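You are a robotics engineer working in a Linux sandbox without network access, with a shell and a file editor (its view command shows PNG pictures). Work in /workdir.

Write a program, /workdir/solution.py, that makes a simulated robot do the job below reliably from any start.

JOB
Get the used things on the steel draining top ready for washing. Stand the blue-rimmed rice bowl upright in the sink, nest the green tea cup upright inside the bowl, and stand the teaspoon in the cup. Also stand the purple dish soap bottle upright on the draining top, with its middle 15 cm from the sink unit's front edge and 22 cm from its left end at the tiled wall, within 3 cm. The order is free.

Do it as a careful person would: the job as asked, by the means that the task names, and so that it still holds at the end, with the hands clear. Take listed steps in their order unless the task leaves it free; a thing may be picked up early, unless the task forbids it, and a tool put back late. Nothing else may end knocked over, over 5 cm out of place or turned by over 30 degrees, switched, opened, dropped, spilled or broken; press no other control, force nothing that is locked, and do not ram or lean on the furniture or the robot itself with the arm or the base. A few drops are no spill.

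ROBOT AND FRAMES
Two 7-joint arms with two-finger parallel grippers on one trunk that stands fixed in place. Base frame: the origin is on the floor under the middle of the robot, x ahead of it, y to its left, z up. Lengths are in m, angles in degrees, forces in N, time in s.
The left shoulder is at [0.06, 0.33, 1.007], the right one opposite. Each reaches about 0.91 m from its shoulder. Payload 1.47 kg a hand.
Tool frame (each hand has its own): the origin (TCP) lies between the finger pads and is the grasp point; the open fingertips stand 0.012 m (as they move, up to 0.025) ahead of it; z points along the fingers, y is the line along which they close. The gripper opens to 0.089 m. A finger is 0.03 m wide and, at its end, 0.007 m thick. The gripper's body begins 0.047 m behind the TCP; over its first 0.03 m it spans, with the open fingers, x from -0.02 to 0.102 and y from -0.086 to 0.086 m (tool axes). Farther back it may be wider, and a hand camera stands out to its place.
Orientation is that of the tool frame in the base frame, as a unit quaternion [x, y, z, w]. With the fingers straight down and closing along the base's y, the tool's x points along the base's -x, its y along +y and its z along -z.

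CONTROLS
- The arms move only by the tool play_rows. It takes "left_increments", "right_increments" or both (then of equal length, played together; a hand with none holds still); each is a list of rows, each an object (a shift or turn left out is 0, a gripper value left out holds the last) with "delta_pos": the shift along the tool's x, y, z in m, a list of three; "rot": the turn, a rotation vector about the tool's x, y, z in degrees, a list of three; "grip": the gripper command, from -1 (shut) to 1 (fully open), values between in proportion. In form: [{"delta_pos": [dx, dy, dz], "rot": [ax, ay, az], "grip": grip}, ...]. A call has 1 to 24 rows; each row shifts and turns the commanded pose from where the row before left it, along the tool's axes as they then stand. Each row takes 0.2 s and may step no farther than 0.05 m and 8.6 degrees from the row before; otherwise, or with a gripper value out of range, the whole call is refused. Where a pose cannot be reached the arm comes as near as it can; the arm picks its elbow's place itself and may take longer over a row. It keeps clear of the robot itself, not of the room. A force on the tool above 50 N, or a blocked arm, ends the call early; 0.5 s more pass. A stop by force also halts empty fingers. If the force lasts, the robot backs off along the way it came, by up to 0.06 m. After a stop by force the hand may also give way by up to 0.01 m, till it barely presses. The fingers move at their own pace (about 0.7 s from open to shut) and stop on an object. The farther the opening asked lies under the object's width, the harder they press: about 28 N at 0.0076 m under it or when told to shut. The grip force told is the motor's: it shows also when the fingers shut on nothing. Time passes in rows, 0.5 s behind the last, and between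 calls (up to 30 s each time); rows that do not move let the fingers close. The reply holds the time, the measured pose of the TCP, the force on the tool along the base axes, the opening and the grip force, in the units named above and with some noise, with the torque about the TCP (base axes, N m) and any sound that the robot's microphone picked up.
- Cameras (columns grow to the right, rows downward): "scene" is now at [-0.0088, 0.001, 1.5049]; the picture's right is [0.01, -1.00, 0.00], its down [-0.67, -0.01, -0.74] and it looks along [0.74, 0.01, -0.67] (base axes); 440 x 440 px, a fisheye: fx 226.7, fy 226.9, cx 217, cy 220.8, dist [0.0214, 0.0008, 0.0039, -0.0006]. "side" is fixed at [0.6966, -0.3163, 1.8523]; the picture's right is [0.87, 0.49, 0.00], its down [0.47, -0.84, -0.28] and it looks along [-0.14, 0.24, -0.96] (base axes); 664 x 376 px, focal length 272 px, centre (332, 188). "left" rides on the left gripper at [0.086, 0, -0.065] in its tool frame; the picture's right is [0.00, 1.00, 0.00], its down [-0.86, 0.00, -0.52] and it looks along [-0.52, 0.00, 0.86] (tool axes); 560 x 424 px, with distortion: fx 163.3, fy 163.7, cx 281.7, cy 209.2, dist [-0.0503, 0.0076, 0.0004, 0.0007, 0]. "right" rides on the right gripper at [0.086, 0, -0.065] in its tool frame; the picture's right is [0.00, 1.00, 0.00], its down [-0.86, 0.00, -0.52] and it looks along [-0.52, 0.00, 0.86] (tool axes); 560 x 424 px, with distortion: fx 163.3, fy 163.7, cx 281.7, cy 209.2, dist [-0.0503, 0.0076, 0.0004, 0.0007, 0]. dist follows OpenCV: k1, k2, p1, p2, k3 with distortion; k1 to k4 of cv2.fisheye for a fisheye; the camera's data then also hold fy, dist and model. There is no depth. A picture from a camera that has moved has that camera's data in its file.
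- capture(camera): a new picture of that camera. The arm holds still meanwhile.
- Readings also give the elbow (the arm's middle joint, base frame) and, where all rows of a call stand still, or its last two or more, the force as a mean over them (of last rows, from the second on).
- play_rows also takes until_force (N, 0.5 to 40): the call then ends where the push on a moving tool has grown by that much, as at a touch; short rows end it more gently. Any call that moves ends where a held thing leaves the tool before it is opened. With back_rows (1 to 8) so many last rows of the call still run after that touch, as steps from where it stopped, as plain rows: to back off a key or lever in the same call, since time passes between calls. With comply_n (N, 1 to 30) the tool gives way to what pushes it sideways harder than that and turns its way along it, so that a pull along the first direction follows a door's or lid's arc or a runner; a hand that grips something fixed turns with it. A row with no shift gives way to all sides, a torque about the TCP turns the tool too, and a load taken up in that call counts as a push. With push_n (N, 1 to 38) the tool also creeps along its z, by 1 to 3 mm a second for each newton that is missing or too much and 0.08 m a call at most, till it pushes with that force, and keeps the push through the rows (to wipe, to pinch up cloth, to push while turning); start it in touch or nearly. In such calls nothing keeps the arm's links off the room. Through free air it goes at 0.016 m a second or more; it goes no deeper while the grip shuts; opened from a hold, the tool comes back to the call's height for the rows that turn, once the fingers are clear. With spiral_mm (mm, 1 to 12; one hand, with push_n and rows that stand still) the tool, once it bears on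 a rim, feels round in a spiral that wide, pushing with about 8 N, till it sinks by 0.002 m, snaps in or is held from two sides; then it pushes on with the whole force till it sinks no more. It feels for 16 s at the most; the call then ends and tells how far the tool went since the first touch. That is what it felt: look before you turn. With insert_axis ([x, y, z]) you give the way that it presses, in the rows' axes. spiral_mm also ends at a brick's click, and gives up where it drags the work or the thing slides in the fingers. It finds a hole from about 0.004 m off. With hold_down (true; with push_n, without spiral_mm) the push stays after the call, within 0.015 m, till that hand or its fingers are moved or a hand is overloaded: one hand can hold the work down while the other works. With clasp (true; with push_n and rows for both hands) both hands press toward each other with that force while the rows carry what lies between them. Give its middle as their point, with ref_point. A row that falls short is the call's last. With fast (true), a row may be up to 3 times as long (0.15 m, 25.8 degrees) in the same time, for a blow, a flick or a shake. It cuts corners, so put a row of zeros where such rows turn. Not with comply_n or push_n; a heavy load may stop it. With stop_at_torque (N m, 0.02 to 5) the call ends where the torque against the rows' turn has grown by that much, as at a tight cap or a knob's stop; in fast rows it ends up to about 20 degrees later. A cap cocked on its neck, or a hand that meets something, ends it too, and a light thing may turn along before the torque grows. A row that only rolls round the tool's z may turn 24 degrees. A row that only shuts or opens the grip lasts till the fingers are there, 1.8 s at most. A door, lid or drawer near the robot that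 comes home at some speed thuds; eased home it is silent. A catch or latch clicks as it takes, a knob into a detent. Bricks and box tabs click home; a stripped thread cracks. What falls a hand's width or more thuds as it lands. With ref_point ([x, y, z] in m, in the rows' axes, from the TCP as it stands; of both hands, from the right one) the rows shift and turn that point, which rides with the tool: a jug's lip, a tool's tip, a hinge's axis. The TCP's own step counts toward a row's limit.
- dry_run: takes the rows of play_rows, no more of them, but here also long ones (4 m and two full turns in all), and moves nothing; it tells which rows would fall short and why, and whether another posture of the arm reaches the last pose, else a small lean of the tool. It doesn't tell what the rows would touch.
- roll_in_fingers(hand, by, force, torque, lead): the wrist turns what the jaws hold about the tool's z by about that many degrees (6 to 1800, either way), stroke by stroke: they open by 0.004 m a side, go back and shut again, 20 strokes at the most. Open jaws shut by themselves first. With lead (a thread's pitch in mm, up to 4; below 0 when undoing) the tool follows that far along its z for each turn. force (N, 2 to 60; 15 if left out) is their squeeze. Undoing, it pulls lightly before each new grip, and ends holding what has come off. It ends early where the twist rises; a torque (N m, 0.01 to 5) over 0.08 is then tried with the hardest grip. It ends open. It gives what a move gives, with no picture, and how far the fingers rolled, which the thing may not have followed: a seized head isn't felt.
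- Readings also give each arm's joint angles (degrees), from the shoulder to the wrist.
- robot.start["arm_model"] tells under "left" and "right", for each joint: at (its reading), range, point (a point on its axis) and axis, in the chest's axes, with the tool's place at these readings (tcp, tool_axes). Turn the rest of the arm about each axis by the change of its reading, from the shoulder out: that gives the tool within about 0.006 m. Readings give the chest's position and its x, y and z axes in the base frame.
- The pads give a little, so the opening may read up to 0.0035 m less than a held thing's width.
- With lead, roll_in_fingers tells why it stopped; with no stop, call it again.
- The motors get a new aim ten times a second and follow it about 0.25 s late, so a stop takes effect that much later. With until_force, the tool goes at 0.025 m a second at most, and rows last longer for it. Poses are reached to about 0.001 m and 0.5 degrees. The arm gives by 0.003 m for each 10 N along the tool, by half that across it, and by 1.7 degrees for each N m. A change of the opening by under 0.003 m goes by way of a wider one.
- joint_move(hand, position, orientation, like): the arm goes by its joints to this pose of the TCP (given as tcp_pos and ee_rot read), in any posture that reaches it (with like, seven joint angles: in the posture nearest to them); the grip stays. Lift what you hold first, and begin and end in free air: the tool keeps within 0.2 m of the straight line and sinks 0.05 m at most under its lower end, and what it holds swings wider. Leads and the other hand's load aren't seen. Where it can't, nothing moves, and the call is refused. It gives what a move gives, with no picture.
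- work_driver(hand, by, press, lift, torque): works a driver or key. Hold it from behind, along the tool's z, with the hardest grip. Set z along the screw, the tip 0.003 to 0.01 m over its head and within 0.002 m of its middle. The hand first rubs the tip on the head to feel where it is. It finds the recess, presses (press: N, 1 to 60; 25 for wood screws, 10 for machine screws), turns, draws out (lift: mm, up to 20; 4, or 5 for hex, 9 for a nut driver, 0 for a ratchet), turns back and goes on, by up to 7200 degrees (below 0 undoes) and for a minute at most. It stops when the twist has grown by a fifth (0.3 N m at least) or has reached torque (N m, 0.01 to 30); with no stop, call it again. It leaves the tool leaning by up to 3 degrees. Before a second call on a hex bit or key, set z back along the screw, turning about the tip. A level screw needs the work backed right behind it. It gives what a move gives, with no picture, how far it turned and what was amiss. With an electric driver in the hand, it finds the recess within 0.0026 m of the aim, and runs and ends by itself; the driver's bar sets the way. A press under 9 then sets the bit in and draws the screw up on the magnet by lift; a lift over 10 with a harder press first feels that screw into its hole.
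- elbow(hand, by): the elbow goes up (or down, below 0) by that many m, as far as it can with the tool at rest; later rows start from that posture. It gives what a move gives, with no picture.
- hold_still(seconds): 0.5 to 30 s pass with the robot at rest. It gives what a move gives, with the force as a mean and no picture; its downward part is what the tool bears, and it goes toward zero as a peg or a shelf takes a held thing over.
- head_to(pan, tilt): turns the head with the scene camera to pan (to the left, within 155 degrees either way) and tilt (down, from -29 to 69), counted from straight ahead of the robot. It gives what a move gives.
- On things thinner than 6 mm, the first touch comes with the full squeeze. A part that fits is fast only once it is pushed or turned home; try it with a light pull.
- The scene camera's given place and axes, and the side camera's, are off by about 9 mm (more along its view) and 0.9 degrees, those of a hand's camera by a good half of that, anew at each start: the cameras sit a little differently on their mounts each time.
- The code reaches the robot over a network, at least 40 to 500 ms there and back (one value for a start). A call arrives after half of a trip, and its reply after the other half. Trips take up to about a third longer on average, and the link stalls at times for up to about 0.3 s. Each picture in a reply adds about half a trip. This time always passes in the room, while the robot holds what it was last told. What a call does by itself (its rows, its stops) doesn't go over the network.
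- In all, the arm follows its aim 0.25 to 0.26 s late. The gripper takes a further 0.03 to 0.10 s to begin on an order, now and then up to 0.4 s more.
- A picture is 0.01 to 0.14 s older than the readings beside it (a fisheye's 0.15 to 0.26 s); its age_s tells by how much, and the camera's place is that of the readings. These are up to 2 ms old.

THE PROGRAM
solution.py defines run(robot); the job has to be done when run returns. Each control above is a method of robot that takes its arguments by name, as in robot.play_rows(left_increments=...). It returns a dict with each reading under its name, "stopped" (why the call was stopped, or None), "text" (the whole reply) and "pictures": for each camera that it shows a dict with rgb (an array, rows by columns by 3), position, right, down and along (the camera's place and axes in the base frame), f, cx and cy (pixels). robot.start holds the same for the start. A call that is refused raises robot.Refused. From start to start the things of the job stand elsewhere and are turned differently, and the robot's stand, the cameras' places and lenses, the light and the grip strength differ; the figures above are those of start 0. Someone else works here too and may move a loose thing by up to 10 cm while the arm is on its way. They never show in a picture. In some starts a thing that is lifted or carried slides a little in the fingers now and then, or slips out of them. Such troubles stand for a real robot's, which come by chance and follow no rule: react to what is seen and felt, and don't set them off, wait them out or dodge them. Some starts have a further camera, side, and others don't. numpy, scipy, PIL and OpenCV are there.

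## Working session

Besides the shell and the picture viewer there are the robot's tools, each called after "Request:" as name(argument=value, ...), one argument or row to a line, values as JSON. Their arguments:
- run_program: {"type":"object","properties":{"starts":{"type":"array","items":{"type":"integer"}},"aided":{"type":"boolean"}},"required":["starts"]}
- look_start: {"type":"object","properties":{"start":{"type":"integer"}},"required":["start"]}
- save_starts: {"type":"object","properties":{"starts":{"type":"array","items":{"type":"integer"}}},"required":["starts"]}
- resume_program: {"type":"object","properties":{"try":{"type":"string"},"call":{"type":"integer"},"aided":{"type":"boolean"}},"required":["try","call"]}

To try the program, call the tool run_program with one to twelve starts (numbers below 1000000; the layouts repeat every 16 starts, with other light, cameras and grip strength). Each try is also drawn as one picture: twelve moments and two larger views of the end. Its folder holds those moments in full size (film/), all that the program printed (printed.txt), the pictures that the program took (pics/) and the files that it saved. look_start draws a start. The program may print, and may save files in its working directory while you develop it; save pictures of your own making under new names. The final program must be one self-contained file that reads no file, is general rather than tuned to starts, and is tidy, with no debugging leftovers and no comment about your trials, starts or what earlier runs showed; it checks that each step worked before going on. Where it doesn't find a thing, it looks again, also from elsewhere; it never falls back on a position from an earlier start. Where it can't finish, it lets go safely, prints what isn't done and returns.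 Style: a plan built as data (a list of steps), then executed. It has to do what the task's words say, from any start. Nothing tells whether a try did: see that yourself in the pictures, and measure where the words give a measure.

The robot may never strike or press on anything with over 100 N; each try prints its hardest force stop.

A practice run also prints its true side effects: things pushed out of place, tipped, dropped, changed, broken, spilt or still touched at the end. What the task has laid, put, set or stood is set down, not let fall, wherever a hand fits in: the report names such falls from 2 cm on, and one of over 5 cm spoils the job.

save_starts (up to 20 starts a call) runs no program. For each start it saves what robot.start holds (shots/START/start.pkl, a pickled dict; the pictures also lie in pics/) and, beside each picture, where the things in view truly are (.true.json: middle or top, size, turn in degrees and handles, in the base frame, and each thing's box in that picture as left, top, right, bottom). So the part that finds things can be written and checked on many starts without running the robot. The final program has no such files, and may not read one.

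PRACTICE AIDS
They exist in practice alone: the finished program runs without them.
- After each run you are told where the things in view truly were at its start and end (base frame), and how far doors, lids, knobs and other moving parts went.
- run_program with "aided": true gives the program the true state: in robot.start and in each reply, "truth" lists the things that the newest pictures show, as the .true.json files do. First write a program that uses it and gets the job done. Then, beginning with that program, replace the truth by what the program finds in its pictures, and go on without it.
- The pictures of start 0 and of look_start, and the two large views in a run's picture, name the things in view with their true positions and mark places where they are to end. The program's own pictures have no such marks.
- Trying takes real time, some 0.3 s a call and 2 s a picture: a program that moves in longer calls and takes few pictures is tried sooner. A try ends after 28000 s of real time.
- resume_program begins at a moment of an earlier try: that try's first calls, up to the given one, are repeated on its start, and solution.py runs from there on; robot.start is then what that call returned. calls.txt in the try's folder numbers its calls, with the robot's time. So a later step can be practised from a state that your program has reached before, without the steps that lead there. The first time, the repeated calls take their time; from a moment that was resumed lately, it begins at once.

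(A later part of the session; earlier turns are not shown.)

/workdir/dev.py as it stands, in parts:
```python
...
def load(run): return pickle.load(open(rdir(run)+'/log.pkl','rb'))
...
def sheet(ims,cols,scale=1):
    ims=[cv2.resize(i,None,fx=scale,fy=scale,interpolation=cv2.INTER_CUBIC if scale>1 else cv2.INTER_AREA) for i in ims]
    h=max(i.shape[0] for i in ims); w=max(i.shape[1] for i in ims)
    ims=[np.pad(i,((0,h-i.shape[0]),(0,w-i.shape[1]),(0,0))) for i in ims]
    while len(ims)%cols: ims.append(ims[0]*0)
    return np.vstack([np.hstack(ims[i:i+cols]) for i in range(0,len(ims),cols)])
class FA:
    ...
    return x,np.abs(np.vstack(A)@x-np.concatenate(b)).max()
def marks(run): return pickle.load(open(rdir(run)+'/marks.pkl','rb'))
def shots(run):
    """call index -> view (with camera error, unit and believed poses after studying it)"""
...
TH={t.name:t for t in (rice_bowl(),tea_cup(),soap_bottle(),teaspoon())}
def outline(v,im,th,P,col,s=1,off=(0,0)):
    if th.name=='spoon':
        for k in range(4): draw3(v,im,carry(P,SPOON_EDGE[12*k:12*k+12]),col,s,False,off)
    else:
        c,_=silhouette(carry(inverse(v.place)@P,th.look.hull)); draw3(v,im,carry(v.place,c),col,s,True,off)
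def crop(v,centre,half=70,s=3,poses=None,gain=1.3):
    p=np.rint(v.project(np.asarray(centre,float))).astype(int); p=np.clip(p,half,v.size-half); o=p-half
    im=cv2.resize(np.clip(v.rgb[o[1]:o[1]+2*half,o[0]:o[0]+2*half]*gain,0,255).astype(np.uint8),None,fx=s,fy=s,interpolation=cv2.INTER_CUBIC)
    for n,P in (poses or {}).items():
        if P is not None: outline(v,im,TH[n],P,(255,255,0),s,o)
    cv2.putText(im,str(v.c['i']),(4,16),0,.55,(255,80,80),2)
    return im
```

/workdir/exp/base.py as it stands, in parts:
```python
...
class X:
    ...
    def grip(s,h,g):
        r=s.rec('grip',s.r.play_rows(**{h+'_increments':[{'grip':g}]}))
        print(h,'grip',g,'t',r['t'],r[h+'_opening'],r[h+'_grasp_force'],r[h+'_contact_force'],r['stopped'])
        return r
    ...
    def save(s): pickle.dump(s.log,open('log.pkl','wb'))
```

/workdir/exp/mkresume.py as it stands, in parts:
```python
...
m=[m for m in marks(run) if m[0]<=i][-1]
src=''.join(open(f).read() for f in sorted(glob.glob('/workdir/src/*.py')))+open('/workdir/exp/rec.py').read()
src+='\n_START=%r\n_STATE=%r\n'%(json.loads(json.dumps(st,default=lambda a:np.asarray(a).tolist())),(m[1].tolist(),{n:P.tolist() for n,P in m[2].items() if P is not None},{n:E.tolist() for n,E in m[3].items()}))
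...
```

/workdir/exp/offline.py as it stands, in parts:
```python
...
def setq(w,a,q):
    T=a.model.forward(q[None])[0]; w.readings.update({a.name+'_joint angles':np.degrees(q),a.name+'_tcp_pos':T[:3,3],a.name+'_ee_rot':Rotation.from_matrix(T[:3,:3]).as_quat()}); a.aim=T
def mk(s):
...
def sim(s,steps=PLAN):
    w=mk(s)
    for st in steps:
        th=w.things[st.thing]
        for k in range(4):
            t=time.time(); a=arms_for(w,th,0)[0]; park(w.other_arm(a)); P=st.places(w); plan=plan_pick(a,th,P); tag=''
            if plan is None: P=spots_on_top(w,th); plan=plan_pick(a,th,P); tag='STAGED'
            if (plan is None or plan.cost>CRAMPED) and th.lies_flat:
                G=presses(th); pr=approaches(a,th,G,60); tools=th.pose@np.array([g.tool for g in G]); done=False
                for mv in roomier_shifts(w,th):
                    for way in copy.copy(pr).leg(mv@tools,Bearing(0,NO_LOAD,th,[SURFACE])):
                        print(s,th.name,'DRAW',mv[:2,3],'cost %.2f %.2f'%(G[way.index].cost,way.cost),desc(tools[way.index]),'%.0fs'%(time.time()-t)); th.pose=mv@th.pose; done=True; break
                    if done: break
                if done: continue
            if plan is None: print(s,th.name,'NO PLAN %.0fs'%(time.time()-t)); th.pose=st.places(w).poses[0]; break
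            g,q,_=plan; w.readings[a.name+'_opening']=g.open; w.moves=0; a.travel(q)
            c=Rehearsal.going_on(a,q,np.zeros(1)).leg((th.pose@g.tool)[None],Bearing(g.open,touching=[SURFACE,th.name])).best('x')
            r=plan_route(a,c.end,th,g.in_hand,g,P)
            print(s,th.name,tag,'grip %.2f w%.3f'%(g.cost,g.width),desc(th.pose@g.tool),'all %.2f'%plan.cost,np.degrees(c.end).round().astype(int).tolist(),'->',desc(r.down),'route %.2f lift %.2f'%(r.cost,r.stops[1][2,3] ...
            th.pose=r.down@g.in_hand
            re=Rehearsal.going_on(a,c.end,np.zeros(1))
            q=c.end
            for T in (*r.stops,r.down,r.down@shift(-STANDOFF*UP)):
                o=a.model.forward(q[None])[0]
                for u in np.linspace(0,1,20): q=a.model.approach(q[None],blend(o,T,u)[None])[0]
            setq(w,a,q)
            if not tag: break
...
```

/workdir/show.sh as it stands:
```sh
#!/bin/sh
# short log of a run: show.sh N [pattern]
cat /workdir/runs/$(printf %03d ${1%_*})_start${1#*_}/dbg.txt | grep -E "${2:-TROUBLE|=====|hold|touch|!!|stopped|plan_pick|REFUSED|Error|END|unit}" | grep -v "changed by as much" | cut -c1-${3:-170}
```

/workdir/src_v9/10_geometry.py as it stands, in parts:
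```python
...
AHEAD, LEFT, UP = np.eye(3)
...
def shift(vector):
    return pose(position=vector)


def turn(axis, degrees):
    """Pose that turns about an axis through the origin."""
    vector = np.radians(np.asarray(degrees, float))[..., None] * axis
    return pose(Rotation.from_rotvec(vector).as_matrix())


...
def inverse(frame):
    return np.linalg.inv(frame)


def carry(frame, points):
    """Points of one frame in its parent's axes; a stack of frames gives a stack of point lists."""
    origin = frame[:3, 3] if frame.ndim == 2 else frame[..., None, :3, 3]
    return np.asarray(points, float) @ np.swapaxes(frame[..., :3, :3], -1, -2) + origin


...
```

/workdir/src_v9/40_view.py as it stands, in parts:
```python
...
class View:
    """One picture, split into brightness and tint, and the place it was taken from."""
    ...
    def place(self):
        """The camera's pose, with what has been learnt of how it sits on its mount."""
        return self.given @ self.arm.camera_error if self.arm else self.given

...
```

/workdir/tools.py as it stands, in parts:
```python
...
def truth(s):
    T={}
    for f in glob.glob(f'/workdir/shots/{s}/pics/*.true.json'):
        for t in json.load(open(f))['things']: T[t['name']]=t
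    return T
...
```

View /workdir/pics/t.png

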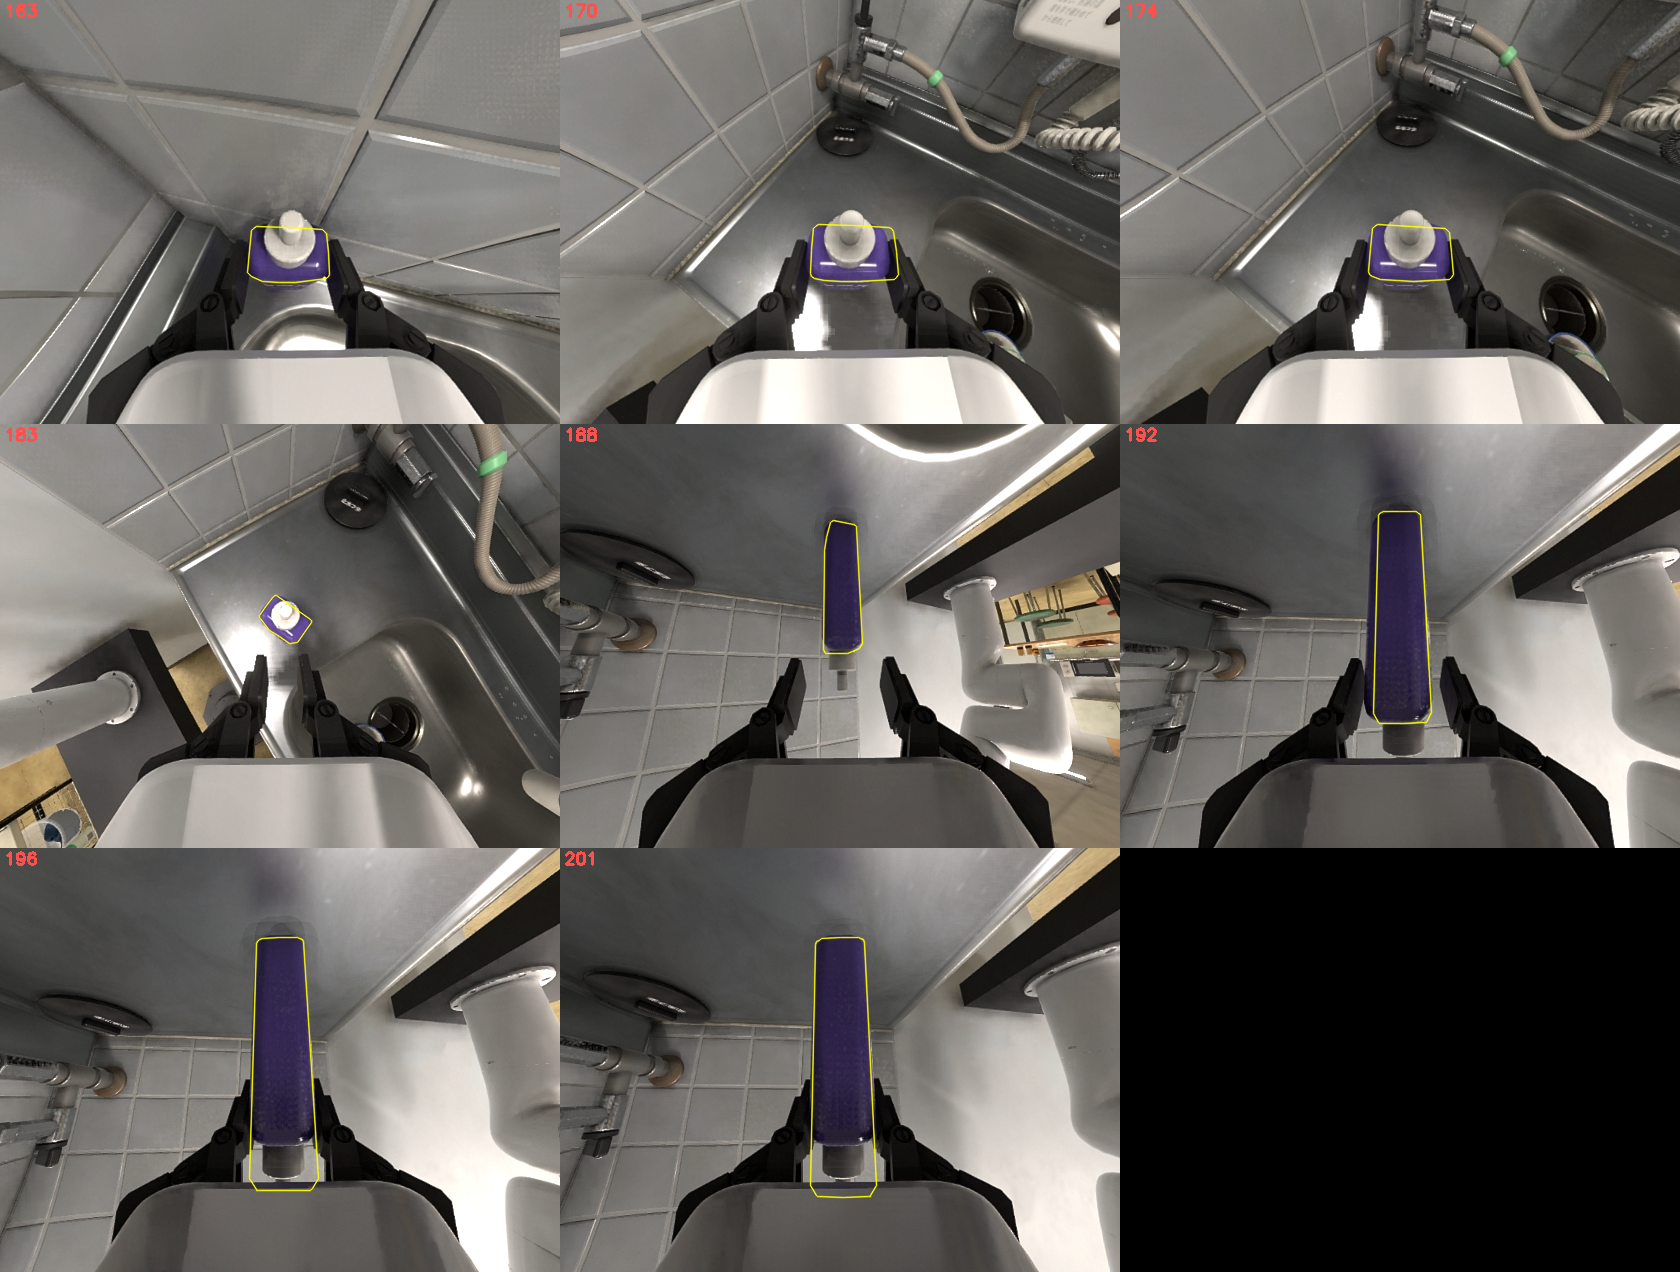

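```bash
cd /workdir && cat src/40_view.py; ./show.sh 12_47 "bottle|TROUBLE" | tail -60
```

```text
# ---------------------------------------------------------------- pictures

CAMERA_MOUNT = shift([0.086, 0, -0.065]) @ turn(LEFT, -31.1) @ turn(UP, 90)


class View:
    """One picture, split into brightness and tint, and the place it was taken from."""

    def __init__(self, picture, arm=None):
        self.arm, self.fisheye = arm, picture.get("model") == "fisheye"
        self.focal, self.dist = picture["f"], np.array(picture["dist"], float)
        self.lens = np.array([[self.focal, 0, picture["cx"]], [0, picture["fy"], picture["cy"]], [0, 0, 1]])
        axes = np.transpose([picture["right"], picture["down"], picture["along"]])
        self.given = pose(Rotation.from_matrix(axes).as_matrix(), picture["position"])
        rgb = picture["rgb"].astype(np.float32)
        grey = rgb.mean(-1, keepdims=True)
        plain = (grey[..., 0] > 45) & (grey[..., 0] < 200)
        rgb /= np.median((rgb / (grey + 1))[plain], axis=0)
        grey = rgb.mean(-1, keepdims=True)
        self.brightness = np.log(grey[..., 0] + 15)
        self.detail = self.brightness - cv2.GaussianBlur(self.brightness, None, 3.5)
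        self.tint = cv2.GaussianBlur((rgb - grey) / (grey + 30), None, 0.5)
        self.warmth = self.tint @ np.float32([1.2, 0, -1.2])
        self.size = np.array(grey.shape[1::-1])
        self.hidden = np.zeros(grey.shape[:2], np.uint8)
        if arm:
            self.tool, self.opening = self.given @ inverse(CAMERA_MOUNT), arm.reading("opening")
            self.hide(carry(self.tool, hand_shape(self.opening)))

    @property
    def place(self):
        """The camera's pose, with what has been learnt of how it sits on its mount."""
        return self.given @ self.arm.camera_error if self.arm else self.given

    def project(self, points):
        """Pixels of base-frame points; those behind the camera fall far outside."""
        x, y, z = np.moveaxis(carry(inverse(self.place), points), -1, 0)
        k = self.dist
        if self.fisheye:
            angle = np.arctan2(np.hypot(x, y), z)
            scale = angle * np.polyval([*k[::-1], 1], angle ** 2) / (np.hypot(x, y) + 1e-9)
            x, y = x * scale, y * scale
        else:
            depth = np.maximum(z, np.hypot(x, y) / 3 + 1e-9)
            x, y = x / depth, y / depth
            square = x * x + y * y
            scale = np.polyval([k[4], k[1], k[0], 1], square) + 2 * (k[2] * y + k[3] * x)
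            x, y = x * scale + k[3] * square, y * scale + k[2] * square
        return np.stack([x, y], -1) * np.diag(self.lens)[:2] + self.lens[:2, 2]

    def rays(self, pixels):
        """Unit directions, in the camera's axes, of pixels."""
        pixels = np.asarray(pixels, float).reshape(-1, 1, 2)
        if self.fisheye:
            flat = cv2.fisheye.undistortPoints(pixels, self.lens, self.dist)
        else:
            flat = cv2.undistortPointsIter(pixels, self.lens, self.dist, None, None, (cv2.TERM_CRITERIA_COUNT, 25, 0))
        return unit(np.column_stack([flat[:, 0], np.ones(len(flat))]))

    def hide(self, solids):
        """Leave out what convex solids, each given by its corners, cover in the picture."""
        self.hidden = self.hidden.copy()
        for corners in solids:
            if carry(inverse(self.place), corners)[:, 2].max() > 0:
                hull = cv2.convexHull(np.rint(self.project(corners)).astype(np.int32))
                cv2.fillConvexPoly(self.hidden, hull, 1)
                cv2.polylines(self.hidden, [hull], True, 1, 5)
        return self

    def sample(self, layer, pixels, outside=np.nan):
        where = np.moveaxis(pixels[..., ::-1], -1, 0)
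        return ndimage.map_coordinates(layer, where, order=1, cval=outside, output=np.float32)

    def read(self, layer, points):
        """A layer's values at base-frame points; NaN where the picture does not show them."""
        pixels = self.project(points)
        return np.where(self.shows(pixels), self.sample(layer, pixels), np.nan)

    def shows(self, pixels):
        """Which pixels lie well inside the picture and are not hidden."""
        inside = ((pixels > 2) & (pixels < self.size - 3)).all(-1)
        return inside & (self.sample(self.hidden, pixels, 1) == 0)

    def coloured(self, colour):
        """A layer that is about 1 or more where the picture has this colour, and 0 where it is grey."""
        return np.maximum(self.tint @ np.float32(colour), -0.3)

    def meets_level(self, ray, height):
        """Where a ray of the camera crosses a height."""
        direction = self.place[:3, :3] @ ray
        return self.place[:3, 3] + direction * (height - self.place[2, 3]) / min(direction[2], -0.02)


def hand_shape(opening):
    """The parts of the gripper that its camera sees, as the corners of convex solids in the tool frame."""
    side, depth = finger_pivot(opening)
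    pad = opening / 2

    def joined(near, far):
        return np.vstack([corners_of((-x, x), ys, (z,)) for x, ys, z in (near, far)])

    half = np.array([joined((.016, (pad, pad + .013), depth + .03), (.016, (pad, pad + .007), depth + .061)),
                     joined((.016, (pad + .004, side + .012), depth), (.016, (pad, pad + .013), depth + .03)),
                     joined((.016, (.01, .06), -.07), (.016, (pad + .004, side + .012), depth)),
                     joined((.04, (0, .06), -.085), (.021, (0, .045), -.046))])
    return np.concatenate([half, half * [1, -1, 1]])


[155  324.4]       bottle [0.452, 0.2709, 0.8382] h-62 t1 dinf err [9.0, 2.9, 5.7] true yaw -61.0 tilt 12
[155  324.4] hold bottle 0.70 open 0.058 in grip [-1.8, 0.7, -4.3] [-12.3, -0.6, 2.9]
[159  329.9]       bottle [0.4483, 0.2691, 0.815] h-59 t1 dinf err [8.7, 3.0, 6.5] true yaw -59.0 tilt 13
[159  329.9] hold bottle 0.73 open 0.058 in grip [-1.6, 0.8, -5.4] [-12.1, -0.1, 1.9]
[168  345.6] study bottle True 0.5s
[168  345.6]       bottle [0.4233, 0.256, 0.8] h-57 t0 d4.6 err [0.3, 0.0, 0.5] true yaw -59.0 tilt 0
[168  345.6] plan_pick left bottle 5.8s ('grip 0.10 all 1.16 w 0.040', '[0.4271, 0.2501, 0.9351] h-57 t135', [8.0, 23.0, 26.0, 91.0, -26.0, 112.0, -21.0])
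[173  359.6] study bottle True 0.9s
[173  359.6]       bottle [0.4318, 0.2418, 0.8] h-53 t0 d4.7 err [8.8, -14.2, 0.5] true yaw -59.0 tilt 0
[173  359.6] pick_up TROUBLE Moved the bottle is not where it was
[173  359.6] plan_pick left bottle 5.0s ('grip 0.10 all 1.06 w 0.040', '[0.436, 0.2361, 0.9351] h-53 t135', [10.0, 27.0, 26.0, 84.0, -25.0, 115.0, -18.0])
[177  369.3] study bottle True 0.4s
[177  369.3]       bottle [0.4328, 0.2406, 0.8] h-50 t0 d5.3 err [9.8, -15.4, 0.5] true yaw -59.0 tilt 0
[185  381.9]       bottle [0.4281, 0.2479, 0.8095] h-49 t0 dinf err [7.7, -8.5, -2.0] true yaw -50.0 tilt 0
[185  381.9] hold bottle 0.73 open 0.0397 in grip [7.9, -0.2, 3.1] [-0.2, -0.3, -0.9]
[190  389.4]       bottle [0.4477, 0.2706, 0.8481] h-59 t1 dinf err [5.6, -10.2, 17.5] true yaw -61.0 tilt 0
[190  389.4] hold bottle 0.78 open 0.0397 in grip [6.7, 0.2, -15.6] [-0.4, -1.6, -2.1]
[192  394.4] set_down TROUBLE Trouble the bottle met something above its place
[195  396.9]       bottle [0.4499, 0.2699, 0.83] h-60 t0 dinf err [5.4, -11.7, 17.5] true yaw -62.0 tilt 1
[195  396.9] hold bottle 0.80 open 0.0397 in grip [5.9, 0.5, -16.4] [-0.7, -1.6, -1.8]
[200  402.9]       bottle [0.4477, 0.2706, 0.85] h-59 t0 dinf err [5.0, -11.0, 18.5] true yaw -62.0 tilt 1
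[200  402.9] hold bottle 0.80 open 0.0397 in grip [6.7, 0.2, -16.8] [-0.4, -1.3, -2.7]
[202  407.8] set_down TROUBLE Trouble the bottle met something above its place
[205  410.3]       bottle [0.4473, 0.2718, 0.8298] h-60 t1 dinf err [5.5, -11.5, 17.2] true yaw -63.0 tilt 1
[205  410.3] hold bottle 0.80 open 0.0397 in grip [5.7, 0.1, -15.9] [-0.3, -2.3, -2.7]
[210  416.6]       bottle [0.4501, 0.2709, 0.85] h-61 t0 dinf err [5.4, -10.8, 18.5] true yaw -63.0 tilt 2
[210  416.6] hold bottle 0.78 open 0.0397 in grip [6.1, 0.2, -16.4] [-0.5, -1.9, -1.5]
[212  421.2] set_down TROUBLE Trouble the bottle met something above its place
[215  423.7]       bottle [0.4499, 0.2678, 0.8319] h-60 t1 dinf err [5.1, -11.4, 18.3] true yaw -62.0 tilt 2
[215  423.7] hold bottle 0.78 open 0.0397 in grip [6.2, 0.3, -16.8] [-0.6, -1.1, -1.4]
[220  429.6]       bottle [0.4474, 0.2711, 0.851] h-60 t0 dinf err [5.6, -10.3, 17.5] true yaw -61.0 tilt 1
[220  429.6] hold bottle 0.78 open 0.0397 in grip [6.8, -0.0, -16.5] [-0.4, -1.2, -0.7]
[222  434.6] set_down TROUBLE Trouble the bottle met something above its place
[225  437.1]       bottle [0.4484, 0.2687, 0.8317] h-59 t0 dinf err [6.1, -10.8, 19.2] true yaw -61.0 tilt 1
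[225  437.1] hold bottle 0.78 open 0.0397 in grip [6.3, 0.1, -17.3] [-0.4, -1.4, -1.8]
[230  444.1]       bottle [0.4486, 0.2706, 0.8514] h-59 t0 dinf err [5.0, -10.6, 17.9] true yaw -62.0 tilt 1
[230  444.1] hold bottle 0.78 open 0.0397 in grip [6.9, 0.5, -16.9] [-0.7, -1.0, -2.1]
[232  449.2] set_down TROUBLE Trouble the bottle met something above its place
[235  451.6]       bottle [0.4484, 0.2703, 0.8303] h-61 t1 dinf err [6.2, -10.3, 17.8] true yaw -62.0 tilt 1
[235  451.6] hold bottle 0.78 open 0.0397 in grip [6.6, 0.0, -16.5] [-0.4, -1.5, -0.9]
[240  458.5]       bottle [0.4494, 0.2685, 0.8502] h-60 t0 dinf err [5.9, -10.8, 18.7] true yaw -61.0 tilt 1
[240  458.5] hold bottle 0.80 open 0.0397 in grip [6.1, -0.2, -16.8] [-0.2, -1.5, -0.6]
[242  463.2] set_down TROUBLE Trouble the bottle met something above its place
[245  465.9]       bottle [0.4476, 0.2698, 0.8307] h-60 t0 dinf err [6.1, -10.4, 18.2] true yaw -61.0 tilt 1
[245  465.9] hold bottle 0.78 open 0.0397 in grip [6.3, -0.2, -16.5] [-0.2, -1.4, -0.5]
[249  472.2]       bottle [0.4504, 0.2713, 0.8506] h-61 t0 dinf err [6.4, -10.7, 18.1] true yaw -61.0 tilt 1
[249  472.2] hold bottle 0.80 open 0.0397 in grip [6.2, -0.4, -17.0] [-0.3, -1.4, 1.3]
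[251  477.1] set_down TROUBLE Trouble the bottle met something above its place
[254  479.7]       bottle [0.449, 0.2707, 0.8317] h-61 t0 dinf err [7.3, -10.2, 19.2] true yaw -59.0 tilt 2
[254  479.7] hold bottle 0.78 open 0.0397 in grip [5.7, -0.6, -17.4] [-0.1, -1.7, 2.2]
[259  486.5]       bottle [0.4503, 0.2713, 0.8478] h-66 t2 dinf err [7.0, -6.5, 15.3] true yaw -58.0 tilt 1
[259  486.5] hold bottle 0.82 open 0.0397 in grip [10.2, 0.5, -14.6] [-0.7, 0.4, 8.0]
[261  492.1] set_down TROUBLE Trouble the bottle met something above its place
[264  494.5]       bottle [0.4386, 0.2801, 0.8134] h-67 t0 dinf err [-1.4, 3.5, 0.9] true yaw -52.0 tilt 1
[264  494.5] hold bottle 0.89 open 0.0397 in grip [22.5, 7.2, -0.3] [-0.8, 0.3, 15.2]
[270  505.1]       bottle [0.4488, 0.2687, 0.8236] h-100 t1 dinf err [1.2, 4.4, 1.1] true yaw -85.0 tilt 1
[270  505.1] hold bottle 0.87 open 0.0397 in grip [23.4, 7.0, -0.9] [-0.5, 0.8, 15.5]
[277  517.0]       bottle [0.4493, 0.27, 0.802] h-100 t0 dinf err [0.9, 3.1, 2.5] true yaw -85.0 tilt 0
[288  537.1] study bottle True 1.4s
[288  537.1]       bottle [0.446, 0.2694, 0.8] h-87 t0 d4.5 err [-2.0, 2.4, 0.5] true yaw -85.0 tilt 0
```

```bash
cd /workdir && cat > /tmp/e2.py <<'E'
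from dev import *
S=shots('12_42')
ims=[]
th=TH['bottle']
for i in (163,170,196,201):
    v=S[i]; t=v.truth['dish soap bottle']; print(t)
    P=shift(t['centre'])@turn(UP,t['yaw'])@shift(-0.0945*UP)
    s=2
    im=np.clip(v.rgb*1.5,0,255).astype(np.uint8); im[v.hidden>0]=im[v.hidden>0]//2+np.uint8([90,0,0])
    im=cv2.resize(im,None,fx=s,fy=s,interpolation=cv2.INTER_CUBIC)
    outline(v,im,th,P,(0,255,0),s)
    ims.append(im[100:760,360:760])
save('t',sheet(ims,4))
E
python /tmp/e2.py
```

```text
{'name': 'dish soap bottle', 'centre': [0.755, -0.473, 0.905], 'size': [0.058, 0.04, 0.189], 'yaw': -166.0, 'tilt': 0, 'foot_top_z': [0.811, 1.0]}
{'name': 'dish soap bottle', 'centre': [0.498, 0.268, 0.926], 'size': [0.058, 0.04, 0.189], 'yaw': -60.0, 'tilt': 6, 'foot_top_z': [0.829, 1.024]}
{'name': 'dish soap bottle', 'centre': [0.493, 0.255, 0.906], 'size': [0.058, 0.04, 0.189], 'yaw': -80.0, 'tilt': 0, 'foot_top_z': [0.812, 1.001]}
{'name': 'dish soap bottle', 'centre': [0.497, 0.279, 0.925], 'size': [0.058, 0.04, 0.189], 'yaw': -81.0, 'tilt': 0, 'foot_top_z': [0.83, 1.019]}
```

View /workdir/pics/t.png

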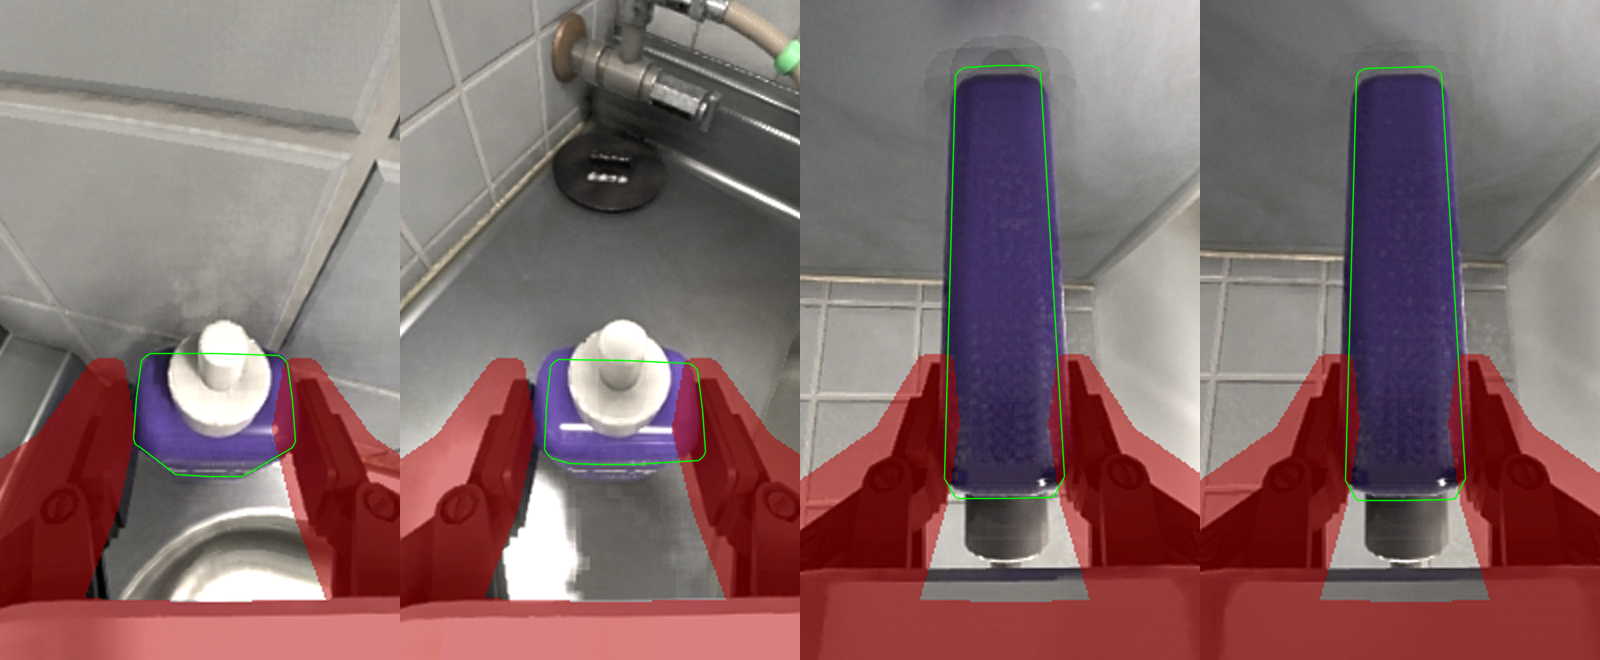

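```bash
cd /workdir && ls runs; cat > exp/bottle_set.py <<'E'
from dev import *
import os
out=[]
for d in sorted(glob.glob('runs/0*_start*')):
    r=int(d.split('/')[1][:3])
    if r<5 or not os.path.exists(d+'/marks.pkl'): continue
    run=f"{r}_{d.split('start')[1]}"
    try: S=shots(run)
    except Exception as e: print(run,'x',repr(e)[:80]); continue
    n=0
    for i,v in S.items():
        t=v.truth.get('dish soap bottle')
        if not t or not v.arm: continue
        if np.linalg.norm(v.place[:3,3]-t['centre'])>0.45: continue
        out.append(dict(run=run,i=i,pic=v.c['pic'],cam=v.c['cam'],st={k:x for k,x in v.c['st'].items() if k.startswith(v.c['cam'])},err=v.arm.camera_error,unit=v.unit,truth=t,believed=v.poses['bottle'])); n+=1
    print(run,n)
pickle.dump(out,open('exp/bottle_set.pkl','wb'))
print(len(out))
E
time python exp/bottle_set.py
```

```text
003_start0
004_start0
005_start0
006_start0
007_start1
008_start0
008_start2
008_start3
008_start4
009_start13
009_start15
009_start3
009_start4
009_start5
009_start6
009_start7
009_start9
010_start15
011_start15
012_start32
012_start34
012_start35
012_start40
012_start41
012_start42
012_start43
012_start47
7_1 12
8_0 13
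8_2 11
8_3 23
8_4 13
9_13 16
9_15 25
9_3 22
9_4 19
9_5 16
9_6 36
9_7 19
9_9 17
10_15 0
11_15 0
12_32 20
12_34 15
12_35 20
12_40 16
12_41 16
12_42 61
12_43 17
12_47 40
447
real	0m32.456s
user	0m29.744s
sys	0m2.363s
```

```bash
cd /workdir && cat src/10_geometry.py src/20_room.py; grep -n "def finger_pivot" -A8 src/30_arm.py; grep -n "def hand_spheres" -A25 src/30_arm.py
```

```text
"""Stack the used bowl, cup and spoon in the sink and stand the soap on the draining top.

Lengths are in metres. Poses are 4 x 4 matrices in the base frame, often many of them stacked.
"""
import copy
import itertools
from collections import namedtuple

import cv2
import numpy as np
from scipy import ndimage
from scipy.optimize import least_squares
from scipy.spatial import cKDTree
from scipy.spatial.transform import Rotation


class Trouble(Exception):
    """Something did not go as planned; the step may be tried again."""


class Moved(Trouble):
    """A thing is not where it was when the move was planned."""


class NoRoute(Trouble):
    """A held thing cannot be carried where it should go."""


class Refusal(Trouble):
    """The robot has refused a call, and nothing has moved."""


# ---------------------------------------------------------------- geometry

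AHEAD, LEFT, UP = np.eye(3)


def unit(v):
    return v / np.linalg.norm(v, axis=-1, keepdims=True)


def pose(rotation=np.eye(3), position=np.zeros(3)):
    rotation, position = np.asarray(rotation, float), np.asarray(position, float)
    out = np.zeros(np.broadcast_shapes(rotation.shape[:-2], position.shape[:-1]) + (4, 4))
    out[..., :3, :3], out[..., :3, 3], out[..., 3, 3] = rotation, position, 1.0
    return out


def shift(vector):
    return pose(position=vector)


def turn(axis, degrees):
    """Pose that turns about an axis through the origin."""
    vector = np.radians(np.asarray(degrees, float))[..., None] * axis
    return pose(Rotation.from_rotvec(vector).as_matrix())


def nudge(values):
    """Pose from a shift and a rotation vector in degrees."""
    return pose(Rotation.from_rotvec(values[..., 3:], degrees=True).as_matrix(), values[..., :3])


def inverse(frame):
    return np.linalg.inv(frame)


def carry(frame, points):
    """Points of one frame in its parent's axes; a stack of frames gives a stack of point lists."""
    origin = frame[:3, 3] if frame.ndim == 2 else frame[..., None, :3, 3]
    return np.asarray(points, float) @ np.swapaxes(frame[..., :3, :3], -1, -2) + origin


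def difference(start, end):
    """Shift and rotation vector, in base axes, that lead from start to end."""
    rotation = end[..., :3, :3] @ np.swapaxes(start[..., :3, :3], -1, -2)
    return end[..., :3, 3] - start[..., :3, 3], Rotation.from_matrix(rotation).as_rotvec()


def apart(start, end):
    """Distance and angle in degrees between poses."""
    move, spin = difference(start, end)
    return np.linalg.norm(move, axis=-1), np.degrees(np.linalg.norm(spin, axis=-1))


def blend(start, end, share):
    move, spin = difference(start, end)
    return pose(Rotation.from_rotvec(spin * share).as_matrix() @ start[..., :3, :3],
                start[..., :3, 3] + move * share)


def tilt_of(frame):
    return np.degrees(np.arccos(np.clip(frame[..., 2, 2], -1, 1)))


def heading_of(vector):
    return np.degrees(np.arctan2(vector[1], vector[0]))


def tool_attitude(heading, lean, roll=0.0):
    """Fingers down with the camera toward heading, then leant toward the camera and rolled.

    With a lean above 0 the fingers point toward the heading and the camera is on top.
    """
    return turn(UP, heading) @ turn(AHEAD, roll) @ turn(LEFT, -np.asarray(lean)) @ turn(AHEAD, 180)


def combinations(*choices):
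    """Every combination of the choices, as one array per choice."""
    return np.array(list(itertools.product(*choices)), float).T


def circle(radius, height, count=48):
    angle = np.linspace(0, 2 * np.pi, count, endpoint=False)
    return np.stack([radius * np.cos(angle), radius * np.sin(angle), np.full(count, height)], 1)


def rounded(points, half):
    """A ring of points pulled apart into a rectangle with round corners."""
    return points + np.sign(np.round(points, 9)) * [*half, 0]


def corners_of(xs, ys, zs):
    return combinations(xs, ys, zs).T


def box_distance(points, low, high):
    outside = np.maximum(np.asarray(low) - points, points - np.asarray(high))
    return np.linalg.norm(np.maximum(outside, 0), axis=-1) + np.minimum(outside.max(-1), 0)


def cylinder_distance(points, start, end, radius):
    start, end = np.asarray(start, float), np.asarray(end, float)
    offset = points - (start + end) / 2
    along = offset @ unit(end - start)
    side = np.sqrt(np.maximum((offset ** 2).sum(-1) - along ** 2, 0)) - radius
    cap = np.abs(along) - np.linalg.norm(end - start) / 2
    return np.hypot(np.maximum(side, 0), np.maximum(cap, 0)) + np.minimum(np.maximum(side, cap), 0)


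def shell_distance(points, profile, half):
    """Distance from a wall, twice half thick, turned about z from a profile of radii and heights."""
    flat = np.stack([np.hypot(points[..., 0], points[..., 1]), points[..., 2]], -1)[..., None, :] - profile[:-1]
    along = np.diff(profile, axis=0)
    share = np.clip((flat * along).sum(-1) / (along ** 2).sum(-1), 0, 1)
    return np.linalg.norm(flat - share[..., None] * along, axis=-1).min(-1) - half


# ---------------------------------------------------------------- the sink unit and its fittings
# Unit frame: origin on the floor under the middle of the front edge, x to the back, y to the left.

TOP, SINK_FLOOR = 0.80, 0.64
LEFT_END, RIGHT_END, DEPTH = 0.494, -0.5, 0.55
SINK_MIDDLE, SINK_HALF = np.array([0.245, -0.146]), np.array([0.198, 0.294])
SINK_CORNER, SINK_TAPER = 0.10, 0.035
DRAIN, DRAIN_RADIUS = np.array([0.291, -0.147, 0.635]), 0.0842
LID, LID_RADIUS = np.array([0.403, 0.418, TOP]), 0.073
FITTING_BOXES = [
    ((0.485, -0.5, 0.7), (0.6, 0.5, 0.89)),         # back ledge
    ((0.415, -0.05, 1.005), (0.6, 0.245, 1.40)),    # water heater
    ((0.385, 0.015, 1.055), (0.42, 0.085, 1.13)),   # its dial
    ((0.43, 0.09, 0.87), (0.6, 0.5, 1.04)),         # gas hose and cocks
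    ((0.465, -0.23, 0.90), (0.6, 0.09, 1.07)),      # tap and water valve
    ((0.13, -0.5, 1.085), (0.21, -0.445, 1.31)),    # sponge on its hook
    ((0.30, 0.26, 1.26), (0.6, 0.42, 1.55)),        # cloth
    ((0.05, 0.22, 1.41), (0.6, 0.5, 1.55)),         # its rail
]
FITTING_CYLINDERS = [
    ((0.44, 0.115, 0.95), (0.385, 0.075, 1.005), 0.02),     # outlet hose
    ((0.395, 0.09, 0.997), (0.355, -0.005, 1.044), 0.022),
    ((0.36, 0.01, 1.042), (0.33, -0.115, 1.036), 0.022),
    ((0.329, -0.115, 1.04), (0.329, -0.115, 0.893), 0.033),  # its head and lever
    ((0.48, -0.175, 0.922), (0.375, -0.293, 0.91), 0.026),  # spout
    (LID, LID + 0.028 * UP, LID_RADIUS),
]
ROBOT_BOXES = [((-0.25, -0.46, 0.0), (0.2, 0.46, 0.745))]
ROBOT_CYLINDERS = [((-0.1, 0, 0.7), (-0.1, 0, 1.45), 0.1), ((-0.05, 0, 1.38), (-0.05, 0, 1.65), 0.11)]


def inside_sink(points):
    """How far points of the unit frame lie inside the sink's side walls; below 0 outside."""
    narrowing = SINK_TAPER * np.clip((TOP - points[..., 2]) / (TOP - SINK_FLOOR), 0, 1)
    corner = np.abs(points[..., :2] - SINK_MIDDLE) - SINK_HALF + SINK_CORNER
    outside = np.linalg.norm(np.maximum(corner, 0), axis=-1) + np.minimum(corner.max(-1), 0)
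    return SINK_CORNER - outside - narrowing


def surface_distance(points):
    """Distance of unit-frame points from the top and the sink's floor and sides."""
    height = points[..., 2] - TOP
    free = np.maximum(inside_sink(points), -points[..., 0])
    beside = np.where(free > 0, np.hypot(free, np.maximum(height, 0)), np.maximum(height, free))
    return np.minimum(beside, points[..., 2] - SINK_FLOOR)


def fitting_distance(points):
    """Distance of unit-frame points from the walls and all that is fixed to them."""
    nearest = np.minimum(np.minimum(LEFT_END - points[..., 1], points[..., 1] - RIGHT_END), DEPTH - points[..., 0])
    for box in FITTING_BOXES:
        nearest = np.minimum(nearest, box_distance(points, *box))
    for cylinder in FITTING_CYLINDERS:
        nearest = np.minimum(nearest, cylinder_distance(points, *cylinder))
    return nearest


23:def finger_pivot(opening):
24-    """Where a finger hinges (tool y and z) at this opening; its tip lies 0.061 farther along z."""
25-    side = opening / 2 + 0.026
26-    return side, -0.091 + np.sqrt(0.055 ** 2 - (side - 0.035) ** 2)
27-
28-
29-def fingertip_reach(opening):
30-    return finger_pivot(opening)[1] + 0.061
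31-
33:def hand_spheres(opening):
34-    """Rows of x, y, z, radius and margin round the gripper, in the tool frame."""
35-    side, depth = finger_pivot(opening)
36-    knuckle = np.arctan2(depth + 0.091, side - 0.035) - np.radians(22)
37-    pad = opening / 2
38-    body = [(0, .016, -.122, .043), (0, .025, -.09, .034), (0, .03, -.067, .024),
39-            (0, .035 + .048 * np.cos(knuckle), -.091 + .048 * np.sin(knuckle), .012)]
40-    finger = [(0, side, depth, .011), (0, pad + .016, depth + .016, .013)]
41-    for x in (-1, 1):
42-        finger += [(x * .008, pad + .008, depth + .028, .009), (x * .0095, pad + .005, depth + .043, .007),
43-                   (x * .0115, pad + .0035, depth + .0575, .0042)]
44-    half = [row + (HAND_MARGIN,) for row in body] + [row + (FINGER_MARGIN,) for row in finger]
45-    camera = [(0, 0, -.067, .024), (.055, 0, -.10, .024), (.086, 0, -.07, .027)]
46-    return np.vstack([half, np.multiply(half, [1, -1, 1, 1, 1]), [row + (HAND_MARGIN,) for row in camera]])
47-
48-
49-def awkwardness(joints):
50-    """How far postures are from an easy one, and how near to a straight wrist."""
51-    return 0.12 * (((joints - EASY_POSTURE) / EASY_RANGE) ** 2).sum(-1) + 0.4 * np.exp(-(joints[..., 5] / 0.3) ** 2)
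52-
53-
54-class Kinematics:
55-    """Forward and inverse kinematics of one arm, for many postures (radians) at once."""
56-
57-    def __init__(self, model, chest, mirrored):
58-        self.points = carry(chest, model["point"])
```

```bash
cd /workdir && cat > exp/bs.py <<'E'
from dev import *
D=pickle.load(open('exp/bottle_set.pkl','rb'))
def mk(d):
    a=FA(d['cam']); a.st=d['st']; a.camera_error=d['err']; v=View(d['pic'],a); v.rgb=d['pic']['rgb']; v.c=dict(i=d['i']); return v
def true_pose(d):
    t=d['truth']; return shift(t['centre'])@turn(UP,t['yaw'])@shift(-0.0945*UP)
for d in D:
    d['P']=true_pose(d); d['eye']=carry(inverse(d['P']),np.array(d['pic']['position']))
    d['open']=d['st'][d['cam']+'_opening']; d['held']=d['st'][d['cam']+'_grasp_force']>5 and np.linalg.norm(np.subtract(d['st'][d['cam']+'_tcp_pos'],d['truth']['centre']))<0.1
E
cat > /tmp/e3.py <<'E'
import sys; sys.path.insert(0,'/workdir/exp')
from bs import *
import collections
print(collections.Counter((d['held'],round(d['open'],2),d['truth']['tilt']<1) for d in D))
sel=[d for d in D if d['truth']['tilt']==0 and not d['held'] and np.linalg.norm(d['eye']-[0,0,.1])<0.2 and np.hypot(*d['eye'][:2])>0.05]
print(len(sel))
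ims=[]
for d in sel[::max(1,len(sel)//12)][:12]:
    v=mk(d); im=crop(v,carry(d['P'],[0,0,.1]),110,2,{'bottle':d['P']},1.5); cv2.putText(im,d['run']+' '+str(np.round(d['eye'],2)),(4,36),0,.5,(255,80,80),1); ims.append(im)
save('t',sheet(ims,4))
E
python /tmp/e3.py
```

```text
Counter({(False, 0.02, True): 82, (False, 0.09, True): 67, (False, 0.04, True): 59, (np.True_, 0.04, False): 56, (np.False_, 0.01, True): 37, (np.False_, 0.06, True): 28, (np.True_, 0.03, True): 21, (np.True_, 0.03, False): 21, (np.True_, 0.06, False): 16, (False, 0.08, True): 14, (False, 0.08, False): 10, (False, 0.03, True): 8, (np.False_, 0.0, True): 7, (np.True_, 0.04, True): 6, (False, 0.04, False): 5, (np.True_, 0.06, True): 5, (np.False_, 0.07, True): 3, (np.False_, 0.01, False): 1, (False, 0.02, False): 1})
13
```

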